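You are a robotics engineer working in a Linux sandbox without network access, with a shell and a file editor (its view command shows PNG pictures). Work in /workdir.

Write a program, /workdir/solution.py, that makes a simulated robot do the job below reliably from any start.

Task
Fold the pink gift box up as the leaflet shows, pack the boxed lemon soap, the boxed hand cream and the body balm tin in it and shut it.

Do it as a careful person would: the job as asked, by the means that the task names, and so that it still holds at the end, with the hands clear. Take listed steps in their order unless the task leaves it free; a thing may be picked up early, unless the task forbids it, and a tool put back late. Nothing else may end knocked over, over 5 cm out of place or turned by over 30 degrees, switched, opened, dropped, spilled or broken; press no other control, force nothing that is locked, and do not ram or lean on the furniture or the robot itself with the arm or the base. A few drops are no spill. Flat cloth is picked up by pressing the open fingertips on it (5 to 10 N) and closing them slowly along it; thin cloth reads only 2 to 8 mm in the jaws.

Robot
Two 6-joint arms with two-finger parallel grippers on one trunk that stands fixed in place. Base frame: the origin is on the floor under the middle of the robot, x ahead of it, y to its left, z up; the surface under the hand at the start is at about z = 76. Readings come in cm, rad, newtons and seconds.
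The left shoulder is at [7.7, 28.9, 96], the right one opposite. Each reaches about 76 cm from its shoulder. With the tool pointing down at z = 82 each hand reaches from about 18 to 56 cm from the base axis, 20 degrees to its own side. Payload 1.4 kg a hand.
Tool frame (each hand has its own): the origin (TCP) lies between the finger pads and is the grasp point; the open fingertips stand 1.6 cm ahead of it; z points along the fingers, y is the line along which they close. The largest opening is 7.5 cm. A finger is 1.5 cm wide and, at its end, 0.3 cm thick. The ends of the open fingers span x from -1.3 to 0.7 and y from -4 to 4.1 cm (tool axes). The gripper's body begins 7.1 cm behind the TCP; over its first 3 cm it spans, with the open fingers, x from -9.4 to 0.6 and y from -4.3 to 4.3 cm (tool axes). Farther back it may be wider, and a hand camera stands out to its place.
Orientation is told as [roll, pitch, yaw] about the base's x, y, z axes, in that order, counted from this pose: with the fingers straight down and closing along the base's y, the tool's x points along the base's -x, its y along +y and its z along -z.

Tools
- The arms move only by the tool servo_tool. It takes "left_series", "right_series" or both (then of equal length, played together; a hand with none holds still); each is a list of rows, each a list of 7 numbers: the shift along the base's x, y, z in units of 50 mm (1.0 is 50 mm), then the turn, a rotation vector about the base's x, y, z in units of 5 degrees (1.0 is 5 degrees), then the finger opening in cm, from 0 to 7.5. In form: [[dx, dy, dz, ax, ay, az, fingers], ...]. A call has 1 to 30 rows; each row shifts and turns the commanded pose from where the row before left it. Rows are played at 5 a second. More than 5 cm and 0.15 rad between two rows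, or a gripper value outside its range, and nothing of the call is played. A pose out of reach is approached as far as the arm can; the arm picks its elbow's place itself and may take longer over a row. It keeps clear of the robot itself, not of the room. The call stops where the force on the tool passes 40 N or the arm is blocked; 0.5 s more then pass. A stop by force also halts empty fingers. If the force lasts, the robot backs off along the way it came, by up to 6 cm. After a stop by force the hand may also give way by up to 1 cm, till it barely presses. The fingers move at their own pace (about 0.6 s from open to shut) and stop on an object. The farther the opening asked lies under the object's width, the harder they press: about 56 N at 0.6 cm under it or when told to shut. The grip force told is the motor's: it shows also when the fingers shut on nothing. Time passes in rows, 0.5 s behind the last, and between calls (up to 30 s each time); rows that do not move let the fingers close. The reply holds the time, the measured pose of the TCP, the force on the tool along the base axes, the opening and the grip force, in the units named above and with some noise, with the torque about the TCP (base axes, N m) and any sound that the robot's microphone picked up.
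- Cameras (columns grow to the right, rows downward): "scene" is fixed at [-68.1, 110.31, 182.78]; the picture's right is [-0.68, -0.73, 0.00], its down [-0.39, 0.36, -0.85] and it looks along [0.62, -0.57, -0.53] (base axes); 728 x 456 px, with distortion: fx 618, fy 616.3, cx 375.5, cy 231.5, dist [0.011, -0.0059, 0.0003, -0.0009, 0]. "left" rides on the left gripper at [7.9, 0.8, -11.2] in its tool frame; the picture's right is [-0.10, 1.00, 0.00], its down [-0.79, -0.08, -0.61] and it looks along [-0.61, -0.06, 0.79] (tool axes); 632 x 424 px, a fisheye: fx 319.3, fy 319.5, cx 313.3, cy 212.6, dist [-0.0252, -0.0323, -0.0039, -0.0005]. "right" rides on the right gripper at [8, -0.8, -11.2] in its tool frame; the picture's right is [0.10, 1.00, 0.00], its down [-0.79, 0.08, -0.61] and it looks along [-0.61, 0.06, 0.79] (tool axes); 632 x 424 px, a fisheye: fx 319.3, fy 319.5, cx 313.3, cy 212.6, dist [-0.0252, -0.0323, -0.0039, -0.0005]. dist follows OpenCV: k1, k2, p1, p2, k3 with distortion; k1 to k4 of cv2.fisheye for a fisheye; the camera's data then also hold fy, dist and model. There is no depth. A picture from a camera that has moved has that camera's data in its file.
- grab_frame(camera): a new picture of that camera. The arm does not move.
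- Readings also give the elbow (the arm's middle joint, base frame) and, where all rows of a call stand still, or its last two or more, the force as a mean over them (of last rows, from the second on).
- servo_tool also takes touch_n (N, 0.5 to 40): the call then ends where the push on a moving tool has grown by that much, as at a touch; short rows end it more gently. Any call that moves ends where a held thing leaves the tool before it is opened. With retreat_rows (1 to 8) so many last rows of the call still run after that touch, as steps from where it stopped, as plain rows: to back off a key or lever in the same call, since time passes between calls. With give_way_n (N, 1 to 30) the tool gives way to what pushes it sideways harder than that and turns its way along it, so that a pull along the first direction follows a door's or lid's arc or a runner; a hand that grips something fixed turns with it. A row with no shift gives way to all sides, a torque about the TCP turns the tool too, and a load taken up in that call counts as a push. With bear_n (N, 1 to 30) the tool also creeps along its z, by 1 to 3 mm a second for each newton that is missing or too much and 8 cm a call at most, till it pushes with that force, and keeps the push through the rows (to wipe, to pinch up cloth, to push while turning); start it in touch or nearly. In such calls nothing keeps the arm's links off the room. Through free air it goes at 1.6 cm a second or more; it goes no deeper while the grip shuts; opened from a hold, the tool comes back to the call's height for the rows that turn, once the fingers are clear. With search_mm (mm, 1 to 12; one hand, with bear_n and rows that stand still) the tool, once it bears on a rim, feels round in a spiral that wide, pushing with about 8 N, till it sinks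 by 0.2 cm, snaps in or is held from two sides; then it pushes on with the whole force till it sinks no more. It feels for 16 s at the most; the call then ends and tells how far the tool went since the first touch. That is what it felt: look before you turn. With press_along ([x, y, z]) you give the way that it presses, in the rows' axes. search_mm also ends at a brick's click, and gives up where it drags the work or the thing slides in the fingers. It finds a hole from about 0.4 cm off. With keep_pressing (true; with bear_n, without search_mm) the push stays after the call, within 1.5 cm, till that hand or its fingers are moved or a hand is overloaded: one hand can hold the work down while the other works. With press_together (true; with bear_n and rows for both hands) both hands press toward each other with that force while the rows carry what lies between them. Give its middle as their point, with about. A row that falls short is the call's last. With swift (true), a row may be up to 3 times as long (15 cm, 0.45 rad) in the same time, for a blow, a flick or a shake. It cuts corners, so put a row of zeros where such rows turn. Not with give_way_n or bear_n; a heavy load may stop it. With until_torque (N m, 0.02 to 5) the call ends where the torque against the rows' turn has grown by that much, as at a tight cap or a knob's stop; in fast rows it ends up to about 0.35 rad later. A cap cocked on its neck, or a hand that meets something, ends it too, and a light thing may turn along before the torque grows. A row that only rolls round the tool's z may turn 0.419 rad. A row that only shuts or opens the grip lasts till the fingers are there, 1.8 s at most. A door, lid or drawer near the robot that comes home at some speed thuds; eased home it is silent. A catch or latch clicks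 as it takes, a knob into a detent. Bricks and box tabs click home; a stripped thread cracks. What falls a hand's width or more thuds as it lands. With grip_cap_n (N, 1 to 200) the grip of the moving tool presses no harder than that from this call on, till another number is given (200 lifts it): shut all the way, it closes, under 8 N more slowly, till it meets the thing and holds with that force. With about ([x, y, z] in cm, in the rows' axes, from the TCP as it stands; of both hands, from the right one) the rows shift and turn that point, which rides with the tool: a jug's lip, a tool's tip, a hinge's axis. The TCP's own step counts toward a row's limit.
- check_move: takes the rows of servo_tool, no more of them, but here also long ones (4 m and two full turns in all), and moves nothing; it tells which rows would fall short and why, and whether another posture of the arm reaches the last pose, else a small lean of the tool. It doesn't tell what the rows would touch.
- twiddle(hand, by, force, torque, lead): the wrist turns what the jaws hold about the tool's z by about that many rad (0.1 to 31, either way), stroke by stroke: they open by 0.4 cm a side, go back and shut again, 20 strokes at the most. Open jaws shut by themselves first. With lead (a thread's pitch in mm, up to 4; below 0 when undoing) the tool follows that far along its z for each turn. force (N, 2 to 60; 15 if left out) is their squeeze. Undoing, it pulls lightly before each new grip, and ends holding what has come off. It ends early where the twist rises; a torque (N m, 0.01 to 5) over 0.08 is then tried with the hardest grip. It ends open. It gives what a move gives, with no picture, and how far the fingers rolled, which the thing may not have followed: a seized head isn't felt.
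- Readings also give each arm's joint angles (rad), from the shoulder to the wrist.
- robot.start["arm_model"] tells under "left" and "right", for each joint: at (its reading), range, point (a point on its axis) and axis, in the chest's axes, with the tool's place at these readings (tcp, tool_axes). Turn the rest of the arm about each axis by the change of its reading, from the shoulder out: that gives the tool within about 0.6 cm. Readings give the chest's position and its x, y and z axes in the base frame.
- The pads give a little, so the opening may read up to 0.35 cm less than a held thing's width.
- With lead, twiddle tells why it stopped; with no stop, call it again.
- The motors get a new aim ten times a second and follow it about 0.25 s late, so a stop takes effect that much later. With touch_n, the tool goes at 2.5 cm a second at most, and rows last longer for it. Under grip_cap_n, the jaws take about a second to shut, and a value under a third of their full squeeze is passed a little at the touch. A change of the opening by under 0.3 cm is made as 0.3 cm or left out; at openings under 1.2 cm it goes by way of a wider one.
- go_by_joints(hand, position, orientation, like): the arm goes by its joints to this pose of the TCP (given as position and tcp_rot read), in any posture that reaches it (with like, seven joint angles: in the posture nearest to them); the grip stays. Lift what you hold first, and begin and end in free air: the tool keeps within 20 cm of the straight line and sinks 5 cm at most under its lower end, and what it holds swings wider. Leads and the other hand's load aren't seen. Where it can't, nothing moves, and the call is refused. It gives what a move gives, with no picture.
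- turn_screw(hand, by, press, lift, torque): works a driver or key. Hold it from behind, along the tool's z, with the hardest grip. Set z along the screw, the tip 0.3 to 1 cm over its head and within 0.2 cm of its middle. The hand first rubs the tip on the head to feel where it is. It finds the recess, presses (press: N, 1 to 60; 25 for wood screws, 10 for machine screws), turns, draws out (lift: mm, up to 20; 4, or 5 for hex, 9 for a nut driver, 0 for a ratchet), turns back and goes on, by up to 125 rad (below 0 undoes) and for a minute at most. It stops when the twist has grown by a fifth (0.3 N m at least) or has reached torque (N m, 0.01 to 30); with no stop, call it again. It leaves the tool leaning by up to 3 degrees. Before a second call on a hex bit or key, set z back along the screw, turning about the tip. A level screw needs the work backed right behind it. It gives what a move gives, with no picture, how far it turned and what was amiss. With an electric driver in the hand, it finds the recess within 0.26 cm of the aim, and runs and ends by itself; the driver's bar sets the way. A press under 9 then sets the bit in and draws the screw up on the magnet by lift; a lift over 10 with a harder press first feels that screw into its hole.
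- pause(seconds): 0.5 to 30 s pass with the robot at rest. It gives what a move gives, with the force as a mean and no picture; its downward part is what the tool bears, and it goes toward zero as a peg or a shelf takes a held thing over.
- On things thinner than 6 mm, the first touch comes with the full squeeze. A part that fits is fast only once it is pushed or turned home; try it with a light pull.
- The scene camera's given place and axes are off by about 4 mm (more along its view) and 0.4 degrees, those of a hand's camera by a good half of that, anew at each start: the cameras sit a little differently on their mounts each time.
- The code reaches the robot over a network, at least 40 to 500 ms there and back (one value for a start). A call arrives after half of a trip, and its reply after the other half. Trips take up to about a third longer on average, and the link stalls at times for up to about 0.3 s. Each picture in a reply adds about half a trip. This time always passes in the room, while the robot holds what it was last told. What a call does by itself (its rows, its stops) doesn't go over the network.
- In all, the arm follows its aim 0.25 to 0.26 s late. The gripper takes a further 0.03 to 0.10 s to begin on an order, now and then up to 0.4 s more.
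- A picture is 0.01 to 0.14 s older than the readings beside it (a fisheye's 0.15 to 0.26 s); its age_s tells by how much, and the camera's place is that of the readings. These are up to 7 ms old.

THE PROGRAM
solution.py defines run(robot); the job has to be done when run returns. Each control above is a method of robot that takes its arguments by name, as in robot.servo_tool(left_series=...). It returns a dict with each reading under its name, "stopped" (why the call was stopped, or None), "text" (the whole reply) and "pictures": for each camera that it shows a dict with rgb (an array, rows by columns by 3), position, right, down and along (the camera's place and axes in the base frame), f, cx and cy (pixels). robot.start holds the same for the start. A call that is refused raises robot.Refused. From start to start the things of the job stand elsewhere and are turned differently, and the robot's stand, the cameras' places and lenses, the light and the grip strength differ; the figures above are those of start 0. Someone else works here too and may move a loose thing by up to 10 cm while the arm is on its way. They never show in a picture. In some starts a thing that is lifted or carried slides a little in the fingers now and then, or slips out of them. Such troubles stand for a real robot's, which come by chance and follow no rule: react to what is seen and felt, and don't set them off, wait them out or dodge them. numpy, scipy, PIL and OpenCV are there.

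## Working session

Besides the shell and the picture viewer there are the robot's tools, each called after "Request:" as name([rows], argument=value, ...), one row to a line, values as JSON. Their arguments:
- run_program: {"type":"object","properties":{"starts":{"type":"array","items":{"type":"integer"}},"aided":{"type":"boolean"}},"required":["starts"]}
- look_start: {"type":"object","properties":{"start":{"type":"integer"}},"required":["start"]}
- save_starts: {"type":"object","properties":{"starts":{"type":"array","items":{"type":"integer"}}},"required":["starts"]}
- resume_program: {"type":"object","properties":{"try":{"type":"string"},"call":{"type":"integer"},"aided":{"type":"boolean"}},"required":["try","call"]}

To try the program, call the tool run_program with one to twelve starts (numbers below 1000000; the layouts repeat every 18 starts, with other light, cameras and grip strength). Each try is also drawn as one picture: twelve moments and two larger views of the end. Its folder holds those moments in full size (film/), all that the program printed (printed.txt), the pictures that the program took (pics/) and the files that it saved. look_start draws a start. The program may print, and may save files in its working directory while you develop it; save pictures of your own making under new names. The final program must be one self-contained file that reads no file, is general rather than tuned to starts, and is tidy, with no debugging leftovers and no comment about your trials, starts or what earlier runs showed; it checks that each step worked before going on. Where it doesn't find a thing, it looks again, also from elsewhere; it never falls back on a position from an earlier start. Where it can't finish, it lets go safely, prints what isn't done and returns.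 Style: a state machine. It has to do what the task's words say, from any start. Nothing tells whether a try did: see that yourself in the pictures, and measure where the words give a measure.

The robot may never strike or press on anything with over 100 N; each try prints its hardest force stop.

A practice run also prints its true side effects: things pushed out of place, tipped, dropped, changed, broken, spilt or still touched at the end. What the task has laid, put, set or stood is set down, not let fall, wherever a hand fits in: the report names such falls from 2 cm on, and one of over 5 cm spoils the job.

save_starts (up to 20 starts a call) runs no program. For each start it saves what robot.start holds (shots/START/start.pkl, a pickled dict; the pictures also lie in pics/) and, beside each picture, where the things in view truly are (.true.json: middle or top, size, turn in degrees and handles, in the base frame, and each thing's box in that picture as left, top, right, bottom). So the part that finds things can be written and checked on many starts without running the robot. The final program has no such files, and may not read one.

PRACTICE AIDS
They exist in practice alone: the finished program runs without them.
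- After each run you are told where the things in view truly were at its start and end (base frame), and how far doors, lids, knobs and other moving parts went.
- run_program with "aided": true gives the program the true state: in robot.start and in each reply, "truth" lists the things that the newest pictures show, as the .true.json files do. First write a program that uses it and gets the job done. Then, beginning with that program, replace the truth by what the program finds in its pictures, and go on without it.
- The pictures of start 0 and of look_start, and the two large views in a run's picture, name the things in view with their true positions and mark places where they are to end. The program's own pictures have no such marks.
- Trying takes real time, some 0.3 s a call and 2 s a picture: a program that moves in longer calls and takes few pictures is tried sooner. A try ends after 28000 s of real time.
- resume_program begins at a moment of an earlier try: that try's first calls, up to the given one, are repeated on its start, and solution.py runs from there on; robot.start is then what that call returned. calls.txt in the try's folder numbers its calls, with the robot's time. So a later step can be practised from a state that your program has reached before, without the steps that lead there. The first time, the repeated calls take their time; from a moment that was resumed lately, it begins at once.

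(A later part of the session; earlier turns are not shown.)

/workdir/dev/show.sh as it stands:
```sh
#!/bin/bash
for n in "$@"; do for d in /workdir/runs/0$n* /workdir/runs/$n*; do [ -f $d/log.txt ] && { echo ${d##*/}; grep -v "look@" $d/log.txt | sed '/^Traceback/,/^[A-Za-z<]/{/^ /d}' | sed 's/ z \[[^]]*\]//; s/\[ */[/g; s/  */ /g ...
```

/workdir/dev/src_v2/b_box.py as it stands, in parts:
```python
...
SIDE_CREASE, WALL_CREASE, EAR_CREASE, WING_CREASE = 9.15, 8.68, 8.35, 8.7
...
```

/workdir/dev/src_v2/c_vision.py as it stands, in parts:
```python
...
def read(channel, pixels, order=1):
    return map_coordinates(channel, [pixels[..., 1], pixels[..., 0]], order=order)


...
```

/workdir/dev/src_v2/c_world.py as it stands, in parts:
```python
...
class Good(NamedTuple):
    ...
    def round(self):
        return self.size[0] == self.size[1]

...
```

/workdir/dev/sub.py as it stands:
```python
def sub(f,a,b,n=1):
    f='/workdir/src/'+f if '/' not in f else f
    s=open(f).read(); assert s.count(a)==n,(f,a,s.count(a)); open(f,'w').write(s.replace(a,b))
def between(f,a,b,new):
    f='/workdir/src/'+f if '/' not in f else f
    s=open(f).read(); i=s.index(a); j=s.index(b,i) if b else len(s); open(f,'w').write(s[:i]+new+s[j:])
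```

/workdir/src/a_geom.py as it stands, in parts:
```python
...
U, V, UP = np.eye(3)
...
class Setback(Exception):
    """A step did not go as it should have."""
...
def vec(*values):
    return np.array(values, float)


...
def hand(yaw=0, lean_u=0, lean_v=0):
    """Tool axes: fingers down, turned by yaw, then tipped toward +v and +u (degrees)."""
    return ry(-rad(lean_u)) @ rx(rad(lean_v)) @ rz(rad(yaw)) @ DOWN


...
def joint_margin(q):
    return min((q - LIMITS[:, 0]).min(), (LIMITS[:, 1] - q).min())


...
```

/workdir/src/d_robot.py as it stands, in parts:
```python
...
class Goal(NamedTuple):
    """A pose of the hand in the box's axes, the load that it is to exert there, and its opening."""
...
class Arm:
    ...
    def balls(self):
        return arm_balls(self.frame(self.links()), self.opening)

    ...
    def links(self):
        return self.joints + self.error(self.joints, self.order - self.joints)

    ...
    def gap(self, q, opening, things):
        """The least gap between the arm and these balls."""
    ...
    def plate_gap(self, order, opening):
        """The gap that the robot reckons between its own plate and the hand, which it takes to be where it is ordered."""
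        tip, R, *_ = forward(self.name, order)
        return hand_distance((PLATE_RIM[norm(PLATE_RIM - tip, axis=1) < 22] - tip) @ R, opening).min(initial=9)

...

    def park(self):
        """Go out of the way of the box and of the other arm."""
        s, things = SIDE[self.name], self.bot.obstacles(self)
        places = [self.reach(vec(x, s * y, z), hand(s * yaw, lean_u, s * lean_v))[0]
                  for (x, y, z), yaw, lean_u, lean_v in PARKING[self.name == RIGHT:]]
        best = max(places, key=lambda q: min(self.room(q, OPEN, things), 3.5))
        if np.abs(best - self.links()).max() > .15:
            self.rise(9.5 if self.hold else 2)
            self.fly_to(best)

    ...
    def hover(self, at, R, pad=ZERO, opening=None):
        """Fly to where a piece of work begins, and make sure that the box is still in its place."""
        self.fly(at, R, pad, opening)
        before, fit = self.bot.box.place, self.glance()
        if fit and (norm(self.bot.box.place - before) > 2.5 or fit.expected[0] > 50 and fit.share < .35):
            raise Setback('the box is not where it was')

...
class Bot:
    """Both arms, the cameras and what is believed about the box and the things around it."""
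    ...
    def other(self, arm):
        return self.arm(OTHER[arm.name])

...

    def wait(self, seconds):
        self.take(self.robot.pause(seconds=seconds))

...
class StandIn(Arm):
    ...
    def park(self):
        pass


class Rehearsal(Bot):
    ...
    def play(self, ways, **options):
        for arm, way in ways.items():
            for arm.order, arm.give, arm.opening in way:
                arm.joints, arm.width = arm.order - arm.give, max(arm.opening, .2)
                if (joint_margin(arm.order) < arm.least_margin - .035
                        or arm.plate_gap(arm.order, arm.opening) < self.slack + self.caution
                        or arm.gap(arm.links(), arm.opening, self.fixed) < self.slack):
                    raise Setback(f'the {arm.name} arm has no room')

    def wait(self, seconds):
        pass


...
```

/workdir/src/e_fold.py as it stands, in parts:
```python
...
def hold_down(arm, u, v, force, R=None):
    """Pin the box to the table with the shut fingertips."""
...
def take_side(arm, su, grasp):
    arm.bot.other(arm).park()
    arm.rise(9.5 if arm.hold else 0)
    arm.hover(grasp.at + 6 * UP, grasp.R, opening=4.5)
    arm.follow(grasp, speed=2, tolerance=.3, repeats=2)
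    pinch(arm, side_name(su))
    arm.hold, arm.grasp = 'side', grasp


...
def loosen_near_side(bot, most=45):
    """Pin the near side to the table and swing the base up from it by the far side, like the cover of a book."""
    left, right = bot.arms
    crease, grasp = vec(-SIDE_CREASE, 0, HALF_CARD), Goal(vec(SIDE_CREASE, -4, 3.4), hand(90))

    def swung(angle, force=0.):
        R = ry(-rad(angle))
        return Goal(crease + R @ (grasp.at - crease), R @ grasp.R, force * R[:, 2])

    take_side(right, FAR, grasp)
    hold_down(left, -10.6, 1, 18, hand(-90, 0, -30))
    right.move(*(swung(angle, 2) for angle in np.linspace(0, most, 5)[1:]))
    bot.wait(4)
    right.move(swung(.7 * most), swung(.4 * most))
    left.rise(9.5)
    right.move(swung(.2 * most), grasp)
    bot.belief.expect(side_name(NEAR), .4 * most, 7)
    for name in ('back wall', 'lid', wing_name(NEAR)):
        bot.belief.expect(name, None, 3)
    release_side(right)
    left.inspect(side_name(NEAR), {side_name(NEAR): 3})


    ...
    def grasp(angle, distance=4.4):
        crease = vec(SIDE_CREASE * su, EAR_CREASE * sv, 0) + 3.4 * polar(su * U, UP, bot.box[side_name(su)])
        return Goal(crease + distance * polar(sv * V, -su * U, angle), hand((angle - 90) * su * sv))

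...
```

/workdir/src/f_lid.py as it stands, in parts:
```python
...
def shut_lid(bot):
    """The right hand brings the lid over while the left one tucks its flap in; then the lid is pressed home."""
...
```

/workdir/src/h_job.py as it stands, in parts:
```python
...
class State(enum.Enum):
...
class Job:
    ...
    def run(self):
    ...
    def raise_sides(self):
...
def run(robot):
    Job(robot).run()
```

```bash
cd /workdir/dev; export OMP_NUM_THREADS=1; cat > /tmp/ed.py <<'E'
exec(open('/workdir/dev/sub.py').read())
A,D,F,L,G,H='a_geom.py','d_robot.py','e_fold.py','f_lid.py','g_pack.py','h_job.py'
sub(F,"Goal(vec(SIDE_CREASE, -4, 3.4), hand(90))","Goal(vec(SIDE_CREASE, -5, 3.4), hand(90, 0, 25))")
sub(F,"hold_down(left, -10.6, 1, 18, hand(-90, 0, -30))","hold_down(left, -10.6, 4, 15)")
sub(F,"    arm.hover(grasp.at + 6 * UP, grasp.R, opening=4.5)","    arm.hover(grasp.at + 6 * UP, grasp.R, opening=4.5)")
between(D,"                if (joint_margin(arm.order) < arm.least_margin - .035","    def wait(self, seconds):\n        pass","""                other = self.other(arm)
                if (joint_margin(arm.order) < arm.least_margin - .035
                        or arm.plate_gap(arm.order, arm.opening) < self.slack + self.caution
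                        or arm.gap(arm.links(), arm.opening, self.fixed) < self.slack
                        or other.hold and arm.gap(arm.links(), arm.opening, other.balls()) < self.slack + 1):
                    raise Setback(f'the {arm.name} arm has no room')

""")
sub(D,"""    def park(self):
        pass""","""    def park(self):
        self.hold = None""")
E
python3 /tmp/ed.py; cat > /tmp/x.py <<'E'
_pl = Bot.play; GAP = {}
def play(self, ways, **o):
    _pl(self, ways, **o)
    for arm in ways:
        if self.other(arm).hold:
            import inspect as I
            n = [f.function for f in I.stack() if f.function in OPS][:1]
            GAP[n and n[0] or '-'] = min(GAP.get(n and n[0] or '-', 9), round(arm.gap(arm.links(), arm.opening, self.other(arm).balls()), 1))
OPS = 'loosen_near_side lift_side crease_side turn_ear loosen_front prefold_front roll_front click_front raise_lid fold_wing fold_flap shut_lid'.split()
Bot.play = play
def main(job):
    job.run(); print({k: float(v) for k, v in GAP.items()})
E
./build.sh /tmp/x.py; timeout 500 ./mockall.sh 1 5 12 16| cut -c1-150; for s in 1 5 12 16; do tail -n 2 /tmp/mock/out$s | head -1; done
cat > e39.py <<'E'
def main(job):
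    global WATCH
    bot = job.bot; s = job.state; n = bot.robot.n
    if s is State.SIDES:
        WATCH = ['near side', 'far side', 'back wall', 'near wing']; loosen_near_side(bot)
        Bot.play = _play; job.tries['loosening the', 'near side'] = 1
        while job.raise_sides() is s: pass
    elif s is State.LID:
        WATCH = ['back wall', 'lid', 'flap']; shut_lid(bot)
    else:
        Bot.play = _play
        while (job.turn_ears if s is State.EARS else job.turn_wings)() is s: pass
E
./build.sh 070_start20:117 066_start21:513 066_start19:358 066_start30:473 verb.py e39.py
```

```text
built
5 ok END DONE calls 454 sim 848 real 15
1 ok END DONE calls 471 sim 864 real 41
12 ok END DONE calls 479 sim 893 real 32
16 ok END DONE calls 491 sim 918 real 40
{'lift_side': 4.1, 'crease_side': 1.1, 'loosen_near_side': 9.0, 'turn_ear': 3.4, 'loosen_front': 0.6, 'prefold_front': 6.9, 'roll_front': 4.6, 'click_front': 4.6, 'raise_lid': 9.0, '-': 9.0, 'fold_wing': 7.5, 'fold_flap': 9.0, 'shut_lid': 9.0}
{'lift_side': 4.9, 'crease_side': 2.0, 'loosen_near_side': 9.0, 'turn_ear': 3.4, 'loosen_front': 0.6, 'prefold_front': 6.9, 'roll_front': 4.6, 'click_front': 4.6, 'raise_lid': 9.0, '-': 9.0, 'fold_wing': 7.5, 'fold_flap': 9.0, 'shut_lid': 9.0}
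{'lift_side': 4.9, 'crease_side': 2.0, 'loosen_near_side': 9.0, 'turn_ear': 3.3, '-': 9.0, 'loosen_front': 0.4, 'prefold_front': 6.5, 'roll_front': 3.9, 'click_front': 3.9, 'raise_lid': 9.0, 'fold_wing': 7.5, 'fold_flap': 9.0, 'shut_lid': 9.0}
{'lift_side': 4.5, 'crease_side': 1.7, 'loosen_near_side': 9.0, 'turn_ear': 3.4, '-': 9.0, 'loosen_front': 0.3, 'prefold_front': 6.7, 'roll_front': 4.3, 'click_front': 4.3, 'raise_lid': 9.0, 'fold_wing': 7.4, 'fold_flap': 9.0, 'shut_lid': 9.0}
built
```

Request:
resume_program(try="070_start20", call=117, aided=true)

```text
start 20: the program ran to its end; ended at 300 s after 51 calls; force stops 0; side effects: gb box is still touched; picture: runs/075_start20/film.png
truly, at the start (base frame, cm): pink gift box middle [34.8, 12.8, 76.1], turned -177.0 degrees; boxed lemon soap middle [56.8, -17.3, 78.3], turned 91.0 degrees; pink gift box inside top [34.8, 12.6, 76.3], turned -177.0 degrees; boxed hand cream middle [57.0, -3.3, 78.3], turned 91.0 degrees; body balm tin middle [57.2, 9.2, 78.2], turned 89.0 degrees; pink gift box front wall middle [34.3, 24.0, 76.1], turned to -0.0 degrees (shut 90.0, open 0.0); pink gift box wall top middle [34.2, 26.9, 76.1], turned to -0.0 degrees (shut 90.0, open 0.0); pink gift box lid middle [35.9, -9.1, 76.1], turned to 0.0 degrees (shut 90.0, open 0.0); pink gift box right lid wing middle [25.2, -10.0, 76.1], turned to 0.0 degrees (shut 90.0, open 0.0); pink gift box inner wall middle [34.0, 29.7, 76.1], turned to -0.0 degrees (shut 90.0, open 0.0); pink gift box lid flap middle [36.3, -19.4, 76.1], turned to 0.0 degrees (shut 90.0, open 0.0); pink gift box right front ear middle [22.6, 23.5, 76.1], turned to -0.0 degrees (shut 90.0, open 0.0); pink gift box back wall middle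 [35.4, 1.6, 76.1], turned to -0.0 degrees (shut 90.0, open 0.0); pink gift box left front ear middle [46.0, 24.6, 76.1], turned to -0.0 degrees (shut 90.0, open 0.0); pink gift box right side middle [23.1, 12.2, 76.1], turned to 0.0 degrees (shut 90.0, open 0.0); pink gift box right back ear middle [23.7, 1.1, 76.1], turned to 0.0 degrees (shut 90.0, open 0.0)
truly, at the end (base frame, cm): pink gift box middle [38.2, -7.2, 76.1], turned -179.0 degrees; boxed lemon soap middle [56.8, -17.3, 78.3], turned 91.0 degrees; pink gift box inside top [38.2, -7.4, 76.3], turned -179.0 degrees; boxed hand cream middle [57.0, -3.3, 78.3], turned 91.0 degrees; body balm tin middle [57.2, 9.2, 78.2], turned 89.0 degrees; pink gift box back wall middle [38.3, -18.4, 76.1], turned to 0.2 degrees (shut 90.0, open 0.0); pink gift box left side middle [47.6, -7.1, 78.7], turned to 84.4 degrees (shut 90.0, open 0.0); pink gift box right side middle [28.7, -7.3, 78.7], turned to 82.5 degrees (shut 90.0, open 0.0); pink gift box left back ear middle [48.2, -18.2, 78.6], turned to -8.4 degrees (shut 90.0, open 0.0); pink gift box right front ear middle [28.5, 3.9, 78.7], turned to -0.9 degrees (shut 90.0, open 0.0); pink gift box right back ear middle [28.8, -18.5, 78.7], turned to -0.9 degrees (shut 90.0, open 0.0); pink gift box front wall middle [38.0, 4.0, 76.2], turned to 0.1 degrees (shut 90.0, open 0.0); pink gift box lid middle [38.5, -29.1, 76.2], turned to -0.2 degrees (shut 90.0, open 0.0); pink gift box left front ear middle [47.8, 4.2, 78.6], turned to -8.4 degrees (shut 90.0, open 0.0); gift board middle [57.0, -4.8, 76.5], turned 89.0 degrees; pink gift box wall top middle [38.0, 6.9, 76.2], turned to -0.0 degrees (shut 90.0, open 0.0)
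truly, parts that move: pink gift box front wall turns from 90 (shut) to 0 (open) degrees: -0 at the start, -0 to 3.3 on the way, 0.1 at the end; pink gift box wall top turns from 90 (shut) to 0 (open) degrees: -0 at the start, -0.1 to -0 on the way, -0 at the end; pink gift box lid turns from 90 (shut) to 0 (open) degrees: 0 at the start, -0.2 to 0.2 on the way, -0.2 at the end; pink gift box right lid wing turns from 90 (shut) to 0 (open) degrees: 0 at the start, 0 to 0 on the way, 0 at the end; pink gift box inner wall turns from 90 (shut) to 0 (open) degrees: -0 at the start, -0 to -0 on the way, -0 at the end; pink gift box lid flap turns from 90 (shut) to 0 (open) degrees: 0 at the start, 0 to 0 on the way, 0 at the end; pink gift box right front ear turns from 90 (shut) to 0 (open) degrees: -0 at the start, -13.8 to 0.5 on the way, -0.9 at the end; pink gift box back wall turns from 90 (shut) to 0 (open) degrees: -0 at the start, -0.7 to 13.1 on the way, 0.2 at the end
```

Request:
resume_program(try="066_start21", call=513, aided=true)

```text
start 21: the program ran to its end; ended at 1113 s after 30 calls; force stops 1, the hardest at 40 N; side effects: none; picture: runs/076_start21/film.png
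truly, at the start (base frame, cm): pink gift box middle [26.9, 4.2, 76.1], turned -155.0 degrees; boxed lemon soap middle [50.9, 14.9, 78.3], turned -80.0 degrees; pink gift box inside top [27.0, 4.0, 76.3], turned -155.0 degrees; boxed hand cream middle [52.8, 1.1, 78.3], turned -80.0 degrees; body balm tin middle [54.4, -11.3, 78.2], turned -82.0 degrees; pink gift box left front ear middle [32.9, 19.3, 76.1], turned to -0.0 degrees (shut 90.0, open 0.0); pink gift box front wall middle [22.2, 14.4, 76.1], turned to -0.0 degrees (shut 90.0, open 0.0); pink gift box left side middle [37.6, 9.1, 76.1], turned to 0.0 degrees (shut 90.0, open 0.0); pink gift box wall top middle [21.0, 17.0, 76.1], turned to -0.0 degrees (shut 90.0, open 0.0); pink gift box inner wall middle [19.8, 19.6, 76.1], turned to -0.0 degrees (shut 90.0, open 0.0); pink gift box right back ear middle [21.0, -10.9, 76.1], turned to 0.0 degrees (shut 90.0, open 0.0); pink gift box back wall middle [31.6, -6.0, 76.1], turned to -0.0 degrees (shut 90.0, open 0.0); pink gift box right lid wing middle [26.6, -20.5, 76.1], turned to 0.0 degrees (shut 90.0, open 0.0); pink gift box lid middle [36.1, -15.7, 76.1], turned to 0.0 degrees (shut 90.0, open 0.0); pink gift box left back ear middle [42.2, -1.1, 76.1], turned to 0.0 degrees (shut 90.0, open 0.0); pink gift box right side middle [16.3, -0.7, 76.1], turned to 0.0 degrees (shut 90.0, open 0.0)
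truly, at the end (base frame, cm): pink gift box wall top middle [33.2, 6.2, 81.3], turned to 84.4 degrees (shut 90.0, open 0.0); pink gift box back wall middle [33.0, -10.9, 78.7], turned to 87.6 degrees (shut 90.0, open 0.0); pink gift box lid middle [33.1, -2.8, 81.1], turned to 93.7 degrees (shut 90.0, open 0.0); pink gift box front wall middle [33.2, 6.6, 78.7], turned to 89.5 degrees (shut 90.0, open 0.0); pink gift box right back ear middle [26.7, -10.4, 78.7], turned to 89.5 degrees (shut 90.0, open 0.0); pink gift box inner wall middle [33.2, 5.9, 78.8], turned to 94.8 degrees (shut 90.0, open 0.0); pink gift box lid flap middle [33.2, 5.4, 78.8], turned to 86.1 degrees (shut 90.0, open 0.0); pink gift box right front ear middle [27.0, 6.3, 78.7], turned to 89.6 degrees (shut 90.0, open 0.0); pink gift box left side middle [42.3, -2.2, 78.7], turned to 89.5 degrees (shut 90.0, open 0.0); pink gift box right lid wing middle [24.3, -2.4, 79.1], turned to 88.8 degrees (shut 90.0, open 0.0); pink gift box right side middle [23.9, -2.0, 78.7], turned to 89.8 degrees (shut 90.0, open 0.0); gift board middle [52.6, 2.5, 76.5], turned -82.0 degrees; eye pencil middle [61.9, -1.8, 83.5], turned -89.0 degrees; lip crayon middle [64.4, -1.7, 82.7], turned -91.0 degrees; slim lipstick cap middle [63.6, 5.7, 82.8], turned 170.0 degrees; lipstick cap middle [63.7, 8.1, 81.6], turned 172.0 degrees
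truly, parts that move: pink gift box left front ear turns from 90 (shut) to 0 (open) degrees: -0 at the start, -27.9 to 149.1 on the way, 89.6 at the end; pink gift box front wall turns from 90 (shut) to 0 (open) degrees: -0 at the start, -0.9 to 90.6 on the way, 89.5 at the end; pink gift box left side turns from 90 (shut) to 0 (open) degrees: 0 at the start, 0 to 146.4 on the way, 89.5 at the end; pink gift box wall top turns from 90 (shut) to 0 (open) degrees: -0 at the start, -0 to 86 on the way, 84.4 at the end; pink gift box inner wall turns from 90 (shut) to 0 (open) degrees: -0 at the start, -1.4 to 126.1 on the way, 94.8 at the end; pink gift box right back ear turns from 90 (shut) to 0 (open) degrees: 0 at the start, -16.7 to 149.9 on the way, 89.5 at the end; pink gift box back wall turns from 90 (shut) to 0 (open) degrees: -0 at the start, -1.9 to 90.5 on the way, 87.6 at the end; pink gift box right lid wing turns from 90 (shut) to 0 (open) degrees: 0 at the start, -1.7 to 153.6 on the way, 88.8 at the end
```

```bash
cd /workdir/dev; ./show.sh 75 76
```

```text
075_start20
> loosen_near_side @117 t216
 118 r [9.2 -5. 8.9] lead [-0. 0. 0.5] F [4 1 0] g4.5 Ns0 Fs84 bw0 Nw0? [38.2 -7.4 1. ]
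 120 r [9.5 -4.9 4.6] lead [-0.3 -0.1 -0.7] F [0 0 1] g4.5 Ns0 Fs84 bw0 Nw0? [38.2 -7.4 1. ]
 121 r [9.1 -5. 3.3] lead [-0.3 -0. -0.6] F [-1 0 0] g4.5 Ns0 Fs84 bw0 Nw0? [38.2 -7.4 1. ]
 122 r [8.9 -5. 3.2] lead [-0.1 -0.1 -0.6] F [0 0 1] g0.2 Ns0 Fs90 bw0 Nw0? [38.1 -7.4 1. ]
 123 l [-10.4 4.1 10.5] lead [-0.2 -0.1 -0.5] F [0 0 1] g0.0 Ns0 Fs90 bw0 Nw0? [38.1 -7.4 1. ]
 125 l [-10.3 3.8 3.1] lead [-0.3 0.2 -0.6] F [1 -2 -1] g0.0 Ns0 Fs90 bw0 Nw0? [38.1 -7.4 1. ]
 126 l [-10.2 3.8 1.1] lead [-4.3 7. -5.5] F [1 1 19] g0.0 Ns0 Fs90 bw0 Nw0? [38.1 -7.4 1. ]
 127 r [1.7 -4.8 15.2] lead [-0.1 0.2 0.6] F [4 1 -2] g0.2 Ns44 Fs90 bw13 Nw0? [35.6 -9.8 2. ]
 129 r [7. -5. 8.8] lead [0.2 -0. 0.1] F [-4 -2 0] g0.2 Ns18 Fs90 bw4 Nw0? [37.6 -7.8 1. ]
 130 l [-10.3 4.1 8.7] lead [0. -0.3 0.8] F [1 1 -1] g0.0 Ns18 Fs91 bw2 Nw0? [37.4 -7.7 1. ]
 131 r [9. -4.9 3.5] lead [0.2 -0.1 -0.1] F [-3 0 0] g0.2 Ns18 Fs89 bw-1 Nw0? [38.1 -7.2 1. ]
 132 r [8.9 -4.7 3.5] lead [0.1 -0.1 0. ] F [-3 -1 0] g0.2 Ns18 Fs89 bw-1 Nw0? [38.1 -7.2 1. ]
 133 r [9. -4.8 3.5] lead [0. -0.1 -0. ] F [-1 -1 0] g4.0 Ns18 Fs84 bw-0 Nw0? [38.1 -7.2 1. ]
 134 r [8.9 -4.8 8.6] lead [0. 0. 0.9] F [0 -1 0] g4.0 Ns18 Fs84 bw-0 Nw0? [38.1 -7.2 1. ]
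 ? Ns 39/39 sd0.9 19/18
 = Fs84 Ffe-8 Fbe-8 Ns18 [38.1 -7.2 1. ]
> lift_side @136 t248
 ? Ns 27/40 sd1.2 55/54
 = Fs84 Ffe-8 Fbe-8 Ns54 [38.1 -7.2 1. ]
> crease_side @157 t280
 ? Ns 32/33 sd0.8 82/82
 = Fs84 Ffe-8 Fbe-8 Ns82 [38.2 -7.2 1. ]
END SIDES calls 168 sim 300 real 85 Fs84 Ffe-8 Fbe-8 Ns82
076_start21
> shut_lid @513 t1057
 515 l [-1.6 11. 6.1] lead [-0.4 0. -0.1] F [1 0 0] g0.0 bw37? l-0 f56 [33.1 -2.1 -3. ]
 517 l [-2. 9.2 4. ] lead [-0.4 -0.1 -0.2] F [0 0 0] g0.0 bw37 l-0 f56 [33.1 -2.1 -3. ]
 518 l [-2.3 9. 3.7] lead [-0.1 -0. -0.1] F [-1 0 1] g0.0 bw37 l-0 f56 [33.1 -2.1 -3. ]
 519 r [1.9 -29.2 7.2] lead [0.1 0.3 0. ] F [0 1 2] g7.0 bw37? l-0 f56 [33.1 -2.1 -3. ]
 521 r [2. -9. 12.3] lead [-0. 0.4 -0.2] F [1 -1 0] g7.0 bw90 l10 f56 [33.1 -2.1 -3. ]
 522 r [2. -7. 8.] lead [-0.2 0.3 -0.6] F [0 -2 2] g7.1 bw90 l30 f56? [33.2 -2. -3. ]
 523 r [2. -6.7 6.6] lead [-0.2 0. -1. ] F [1 -2 3] g7.1 bw90 l41 f56? [33.1 -2. -3. ]
 524 r [2. -6.8 6.2] lead [-0.2 -0.1 -1. ] F [0 -2 3] g7.1 bw90 l43 f56? [33.1 -2. -3. ]
 525 r [1.8 -6.8 5.6] lead [0. 0. -0.4] F [-1 0 3] g7.1 bw90 l52 f56 [33.1 -2. -3. ]
 526 r [1.9 -6.6 5.2] lead [-0. 0.1 -0.2] F [1 -2 1] g7.1 bw90 l62 f56 [33.1 -2. -3. ]
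 527 l [-2.2 9.8 11.1] lead [0.3 -0.1 0.3] F [-1 1 -1] g0.0 bw90 l62 f56 [33.1 -2. -3. ]
 528 r [1.8 -6.6 5. ] lead [0.2 0.5 0.4] F [2 -1 0] g7.0 bw90 l67 f56 [33.1 -2. -3. ]
 528 l [-1.8 9.1 10.7] lead [0. -0.1 0.1] F [0 1 0] g0.0 bw90 l67 f56 [33.1 -2. -3. ]
 529 r [1.8 -6.4 5.2] lead [0.4 0.6 0.7] F [-1 0 -1] g7.0 bw89 l69 f71 [33.1 -1.8 -3. ]
 529 l [-1.5 8.2 9.9] lead [-0.4 -0.2 -0.3] F [1 1 1] g0.0 bw89 l69 f71 [33.1 -1.8 -3. ]
 530 r [1.8 -6.2 5.4] lead [0.6 0.7 0.8] F [0 0 -1] g7.1 bw85 l73 f106 [33. -2.1 -2. ]
 530 l [-2.3 6.4 8.4] lead [-0.2 -0.8 0.2] F [0 3 2] g0.0 bw85 l73 f106 [33. -2.1 -2. ]
 531 r [1.8 -6.3 5.4] lead [0.8 0.7 1. ] F [-1 -2 0] g7.1 bw85 l73 f109 [33. -2.2 -1. ]
 531 l [-2.3 6.2 8.4] lead [0.1 -1.4 0.8] F [-1 4 1] g0.0 bw85 l73 f109 [33. -2.2 -1. ]
 532 r [1.9 -6.1 5.4] lead [0.9 1. 0.8] F [0 -1 0] g7.1 bw86 l76 f118 [33. -2.3 -1. ]
 532 l [-2.2 5.8 7.5] lead [0.3 -1.1 0.6] F [-1 4 1] g0.0 bw86 l76 f118 [33. -2.3 -1. ]
 533 r [2.1 -5.9 5.3] lead [0.8 1.2 0.5] F [-1 -4 1] g7.1 bw87 l79 f119 [33.1 -2.3 -1. ]
 533 l [-2. 6. 6.2] lead [0.4 -0.8 0.5] F [-1 2 1] g0.0 bw87 l79 f119 [33.1 -2.3 -1. ]
 534 r [2. -5.6 5.3] lead [0.8 1.1 0. ] F [-1 -4 2] g7.1 bw90 l77 f115 [33.1 -2.3 -1. ]
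 534 l [-2. 6.6 5.8] lead [0.3 -0.8 0.6] F [-1 1 -1] g0.0 bw90 l77 f115 [33.1 -2.3 -1. ]
 535 l [-2.1 11.1 8.3] lead [0.1 -0.1 0.7] F [1 -1 -2] g0.0 bw90 l77 f96 [33.1 -2.3 -1. ]
 536 r [2.2 -5.6 4.2] lead [-0.7 -1.1 -0.9] F [0 2 2] g7.1 bw88 l93 f87 [33.2 -2. 0. ]
 537 l [-1.7 6.5 7. ] lead [-0.3 0. -0.2] F [0 0 0] g0.0 bw88 l93 f87 [33.1 -2. 0. ]
 538 l [-1.9 6.5 5.9] lead [-0.4 0.1 -0.1] F [0 2 0] g0.0 bw88 l93 f87 [33.1 -2.1 0. ]
 539 l [-1.9 6.5 5.4] lead [-0.5 0.1 -0.2] F [0 0 0] g0.0 bw88 l94 f86 [33.1 -2.1 0. ]
 541 r [1.4 -8.7 11.5] lead [0.6 0.2 0.7] F [-1 0 -1] g7.0 bw88 l94 f86 [33.1 -2.1 -1. ]
 542 l [-2.2 12.1 13.1] lead [0.2 -0.1 0.9] F [0 0 -2] g0.0 bw88 l94 f86 [33.1 -2.1 -1. ]
 ? l 31/33 sd4.1 90/94
 = fw90 wt84 iw95 bw88 l94 f86 Fs90 Ffe90 Fbe90 Fw90 Ns90? Nfe90? Nbe90 Nw89 [33.1 -2.1 -1. ]
END LID calls 543 sim 1113 real 53 fw90 wt84 iw95 bw88 l94 f86 Fs90 Ffe90 Fbe90 Fw90 Ns90? Nfe90? Nbe90 Nw89
```

```bash
cd /workdir; wc -l src/*.py; ls dev; cat dev/build.sh
```

```text
   200 src/a_geom.py
   198 src/b_box.py
   266 src/c_vision.py
   109 src/c_world.py
   440 src/d_robot.py
   391 src/e_fold.py
   155 src/f_lid.py
   136 src/g_pack.py
   410 src/h_job.py
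  2305 total
blob.py
blob_.py
build.sh
e36.py
e37.py
e38.py
e39.py
e40.py
fing.py
geo.py
kin.py
kq.py
leaf.py
leaflets.json
lg
mk.sh
mock.py
mock2.py
mock_extra.py
mockall.sh
off.py
old
plan.py
pr.sh
shim.py
show.sh
src_old
src_v1
src_v2
sub.py
top.py
util.py
verb.py
why.py
#!/bin/bash
# build.sh [STOP=STATE] [RUN_startN:CALL ...] [files.py ...] : solution = src + shim + files
cd /workdir/dev; B=""; S=""; F=""
for a in "$@"; do case $a in STOP=*) S="STOP = '${a#STOP=}'";; *:*) B="$B b'$(base64 -w0 ../runs/${a%:*}/m${a#*:}.pkl)',";; *) F="$F $a";; esac; done
cat ../src/*.py shim.py $F > ../solution.py; echo "$S" >> ../solution.py; [ -n "$B" ] && echo "BLOB = [$B]" >> ../solution.py; python3 -m py_compile ../solution.py && echo built
```

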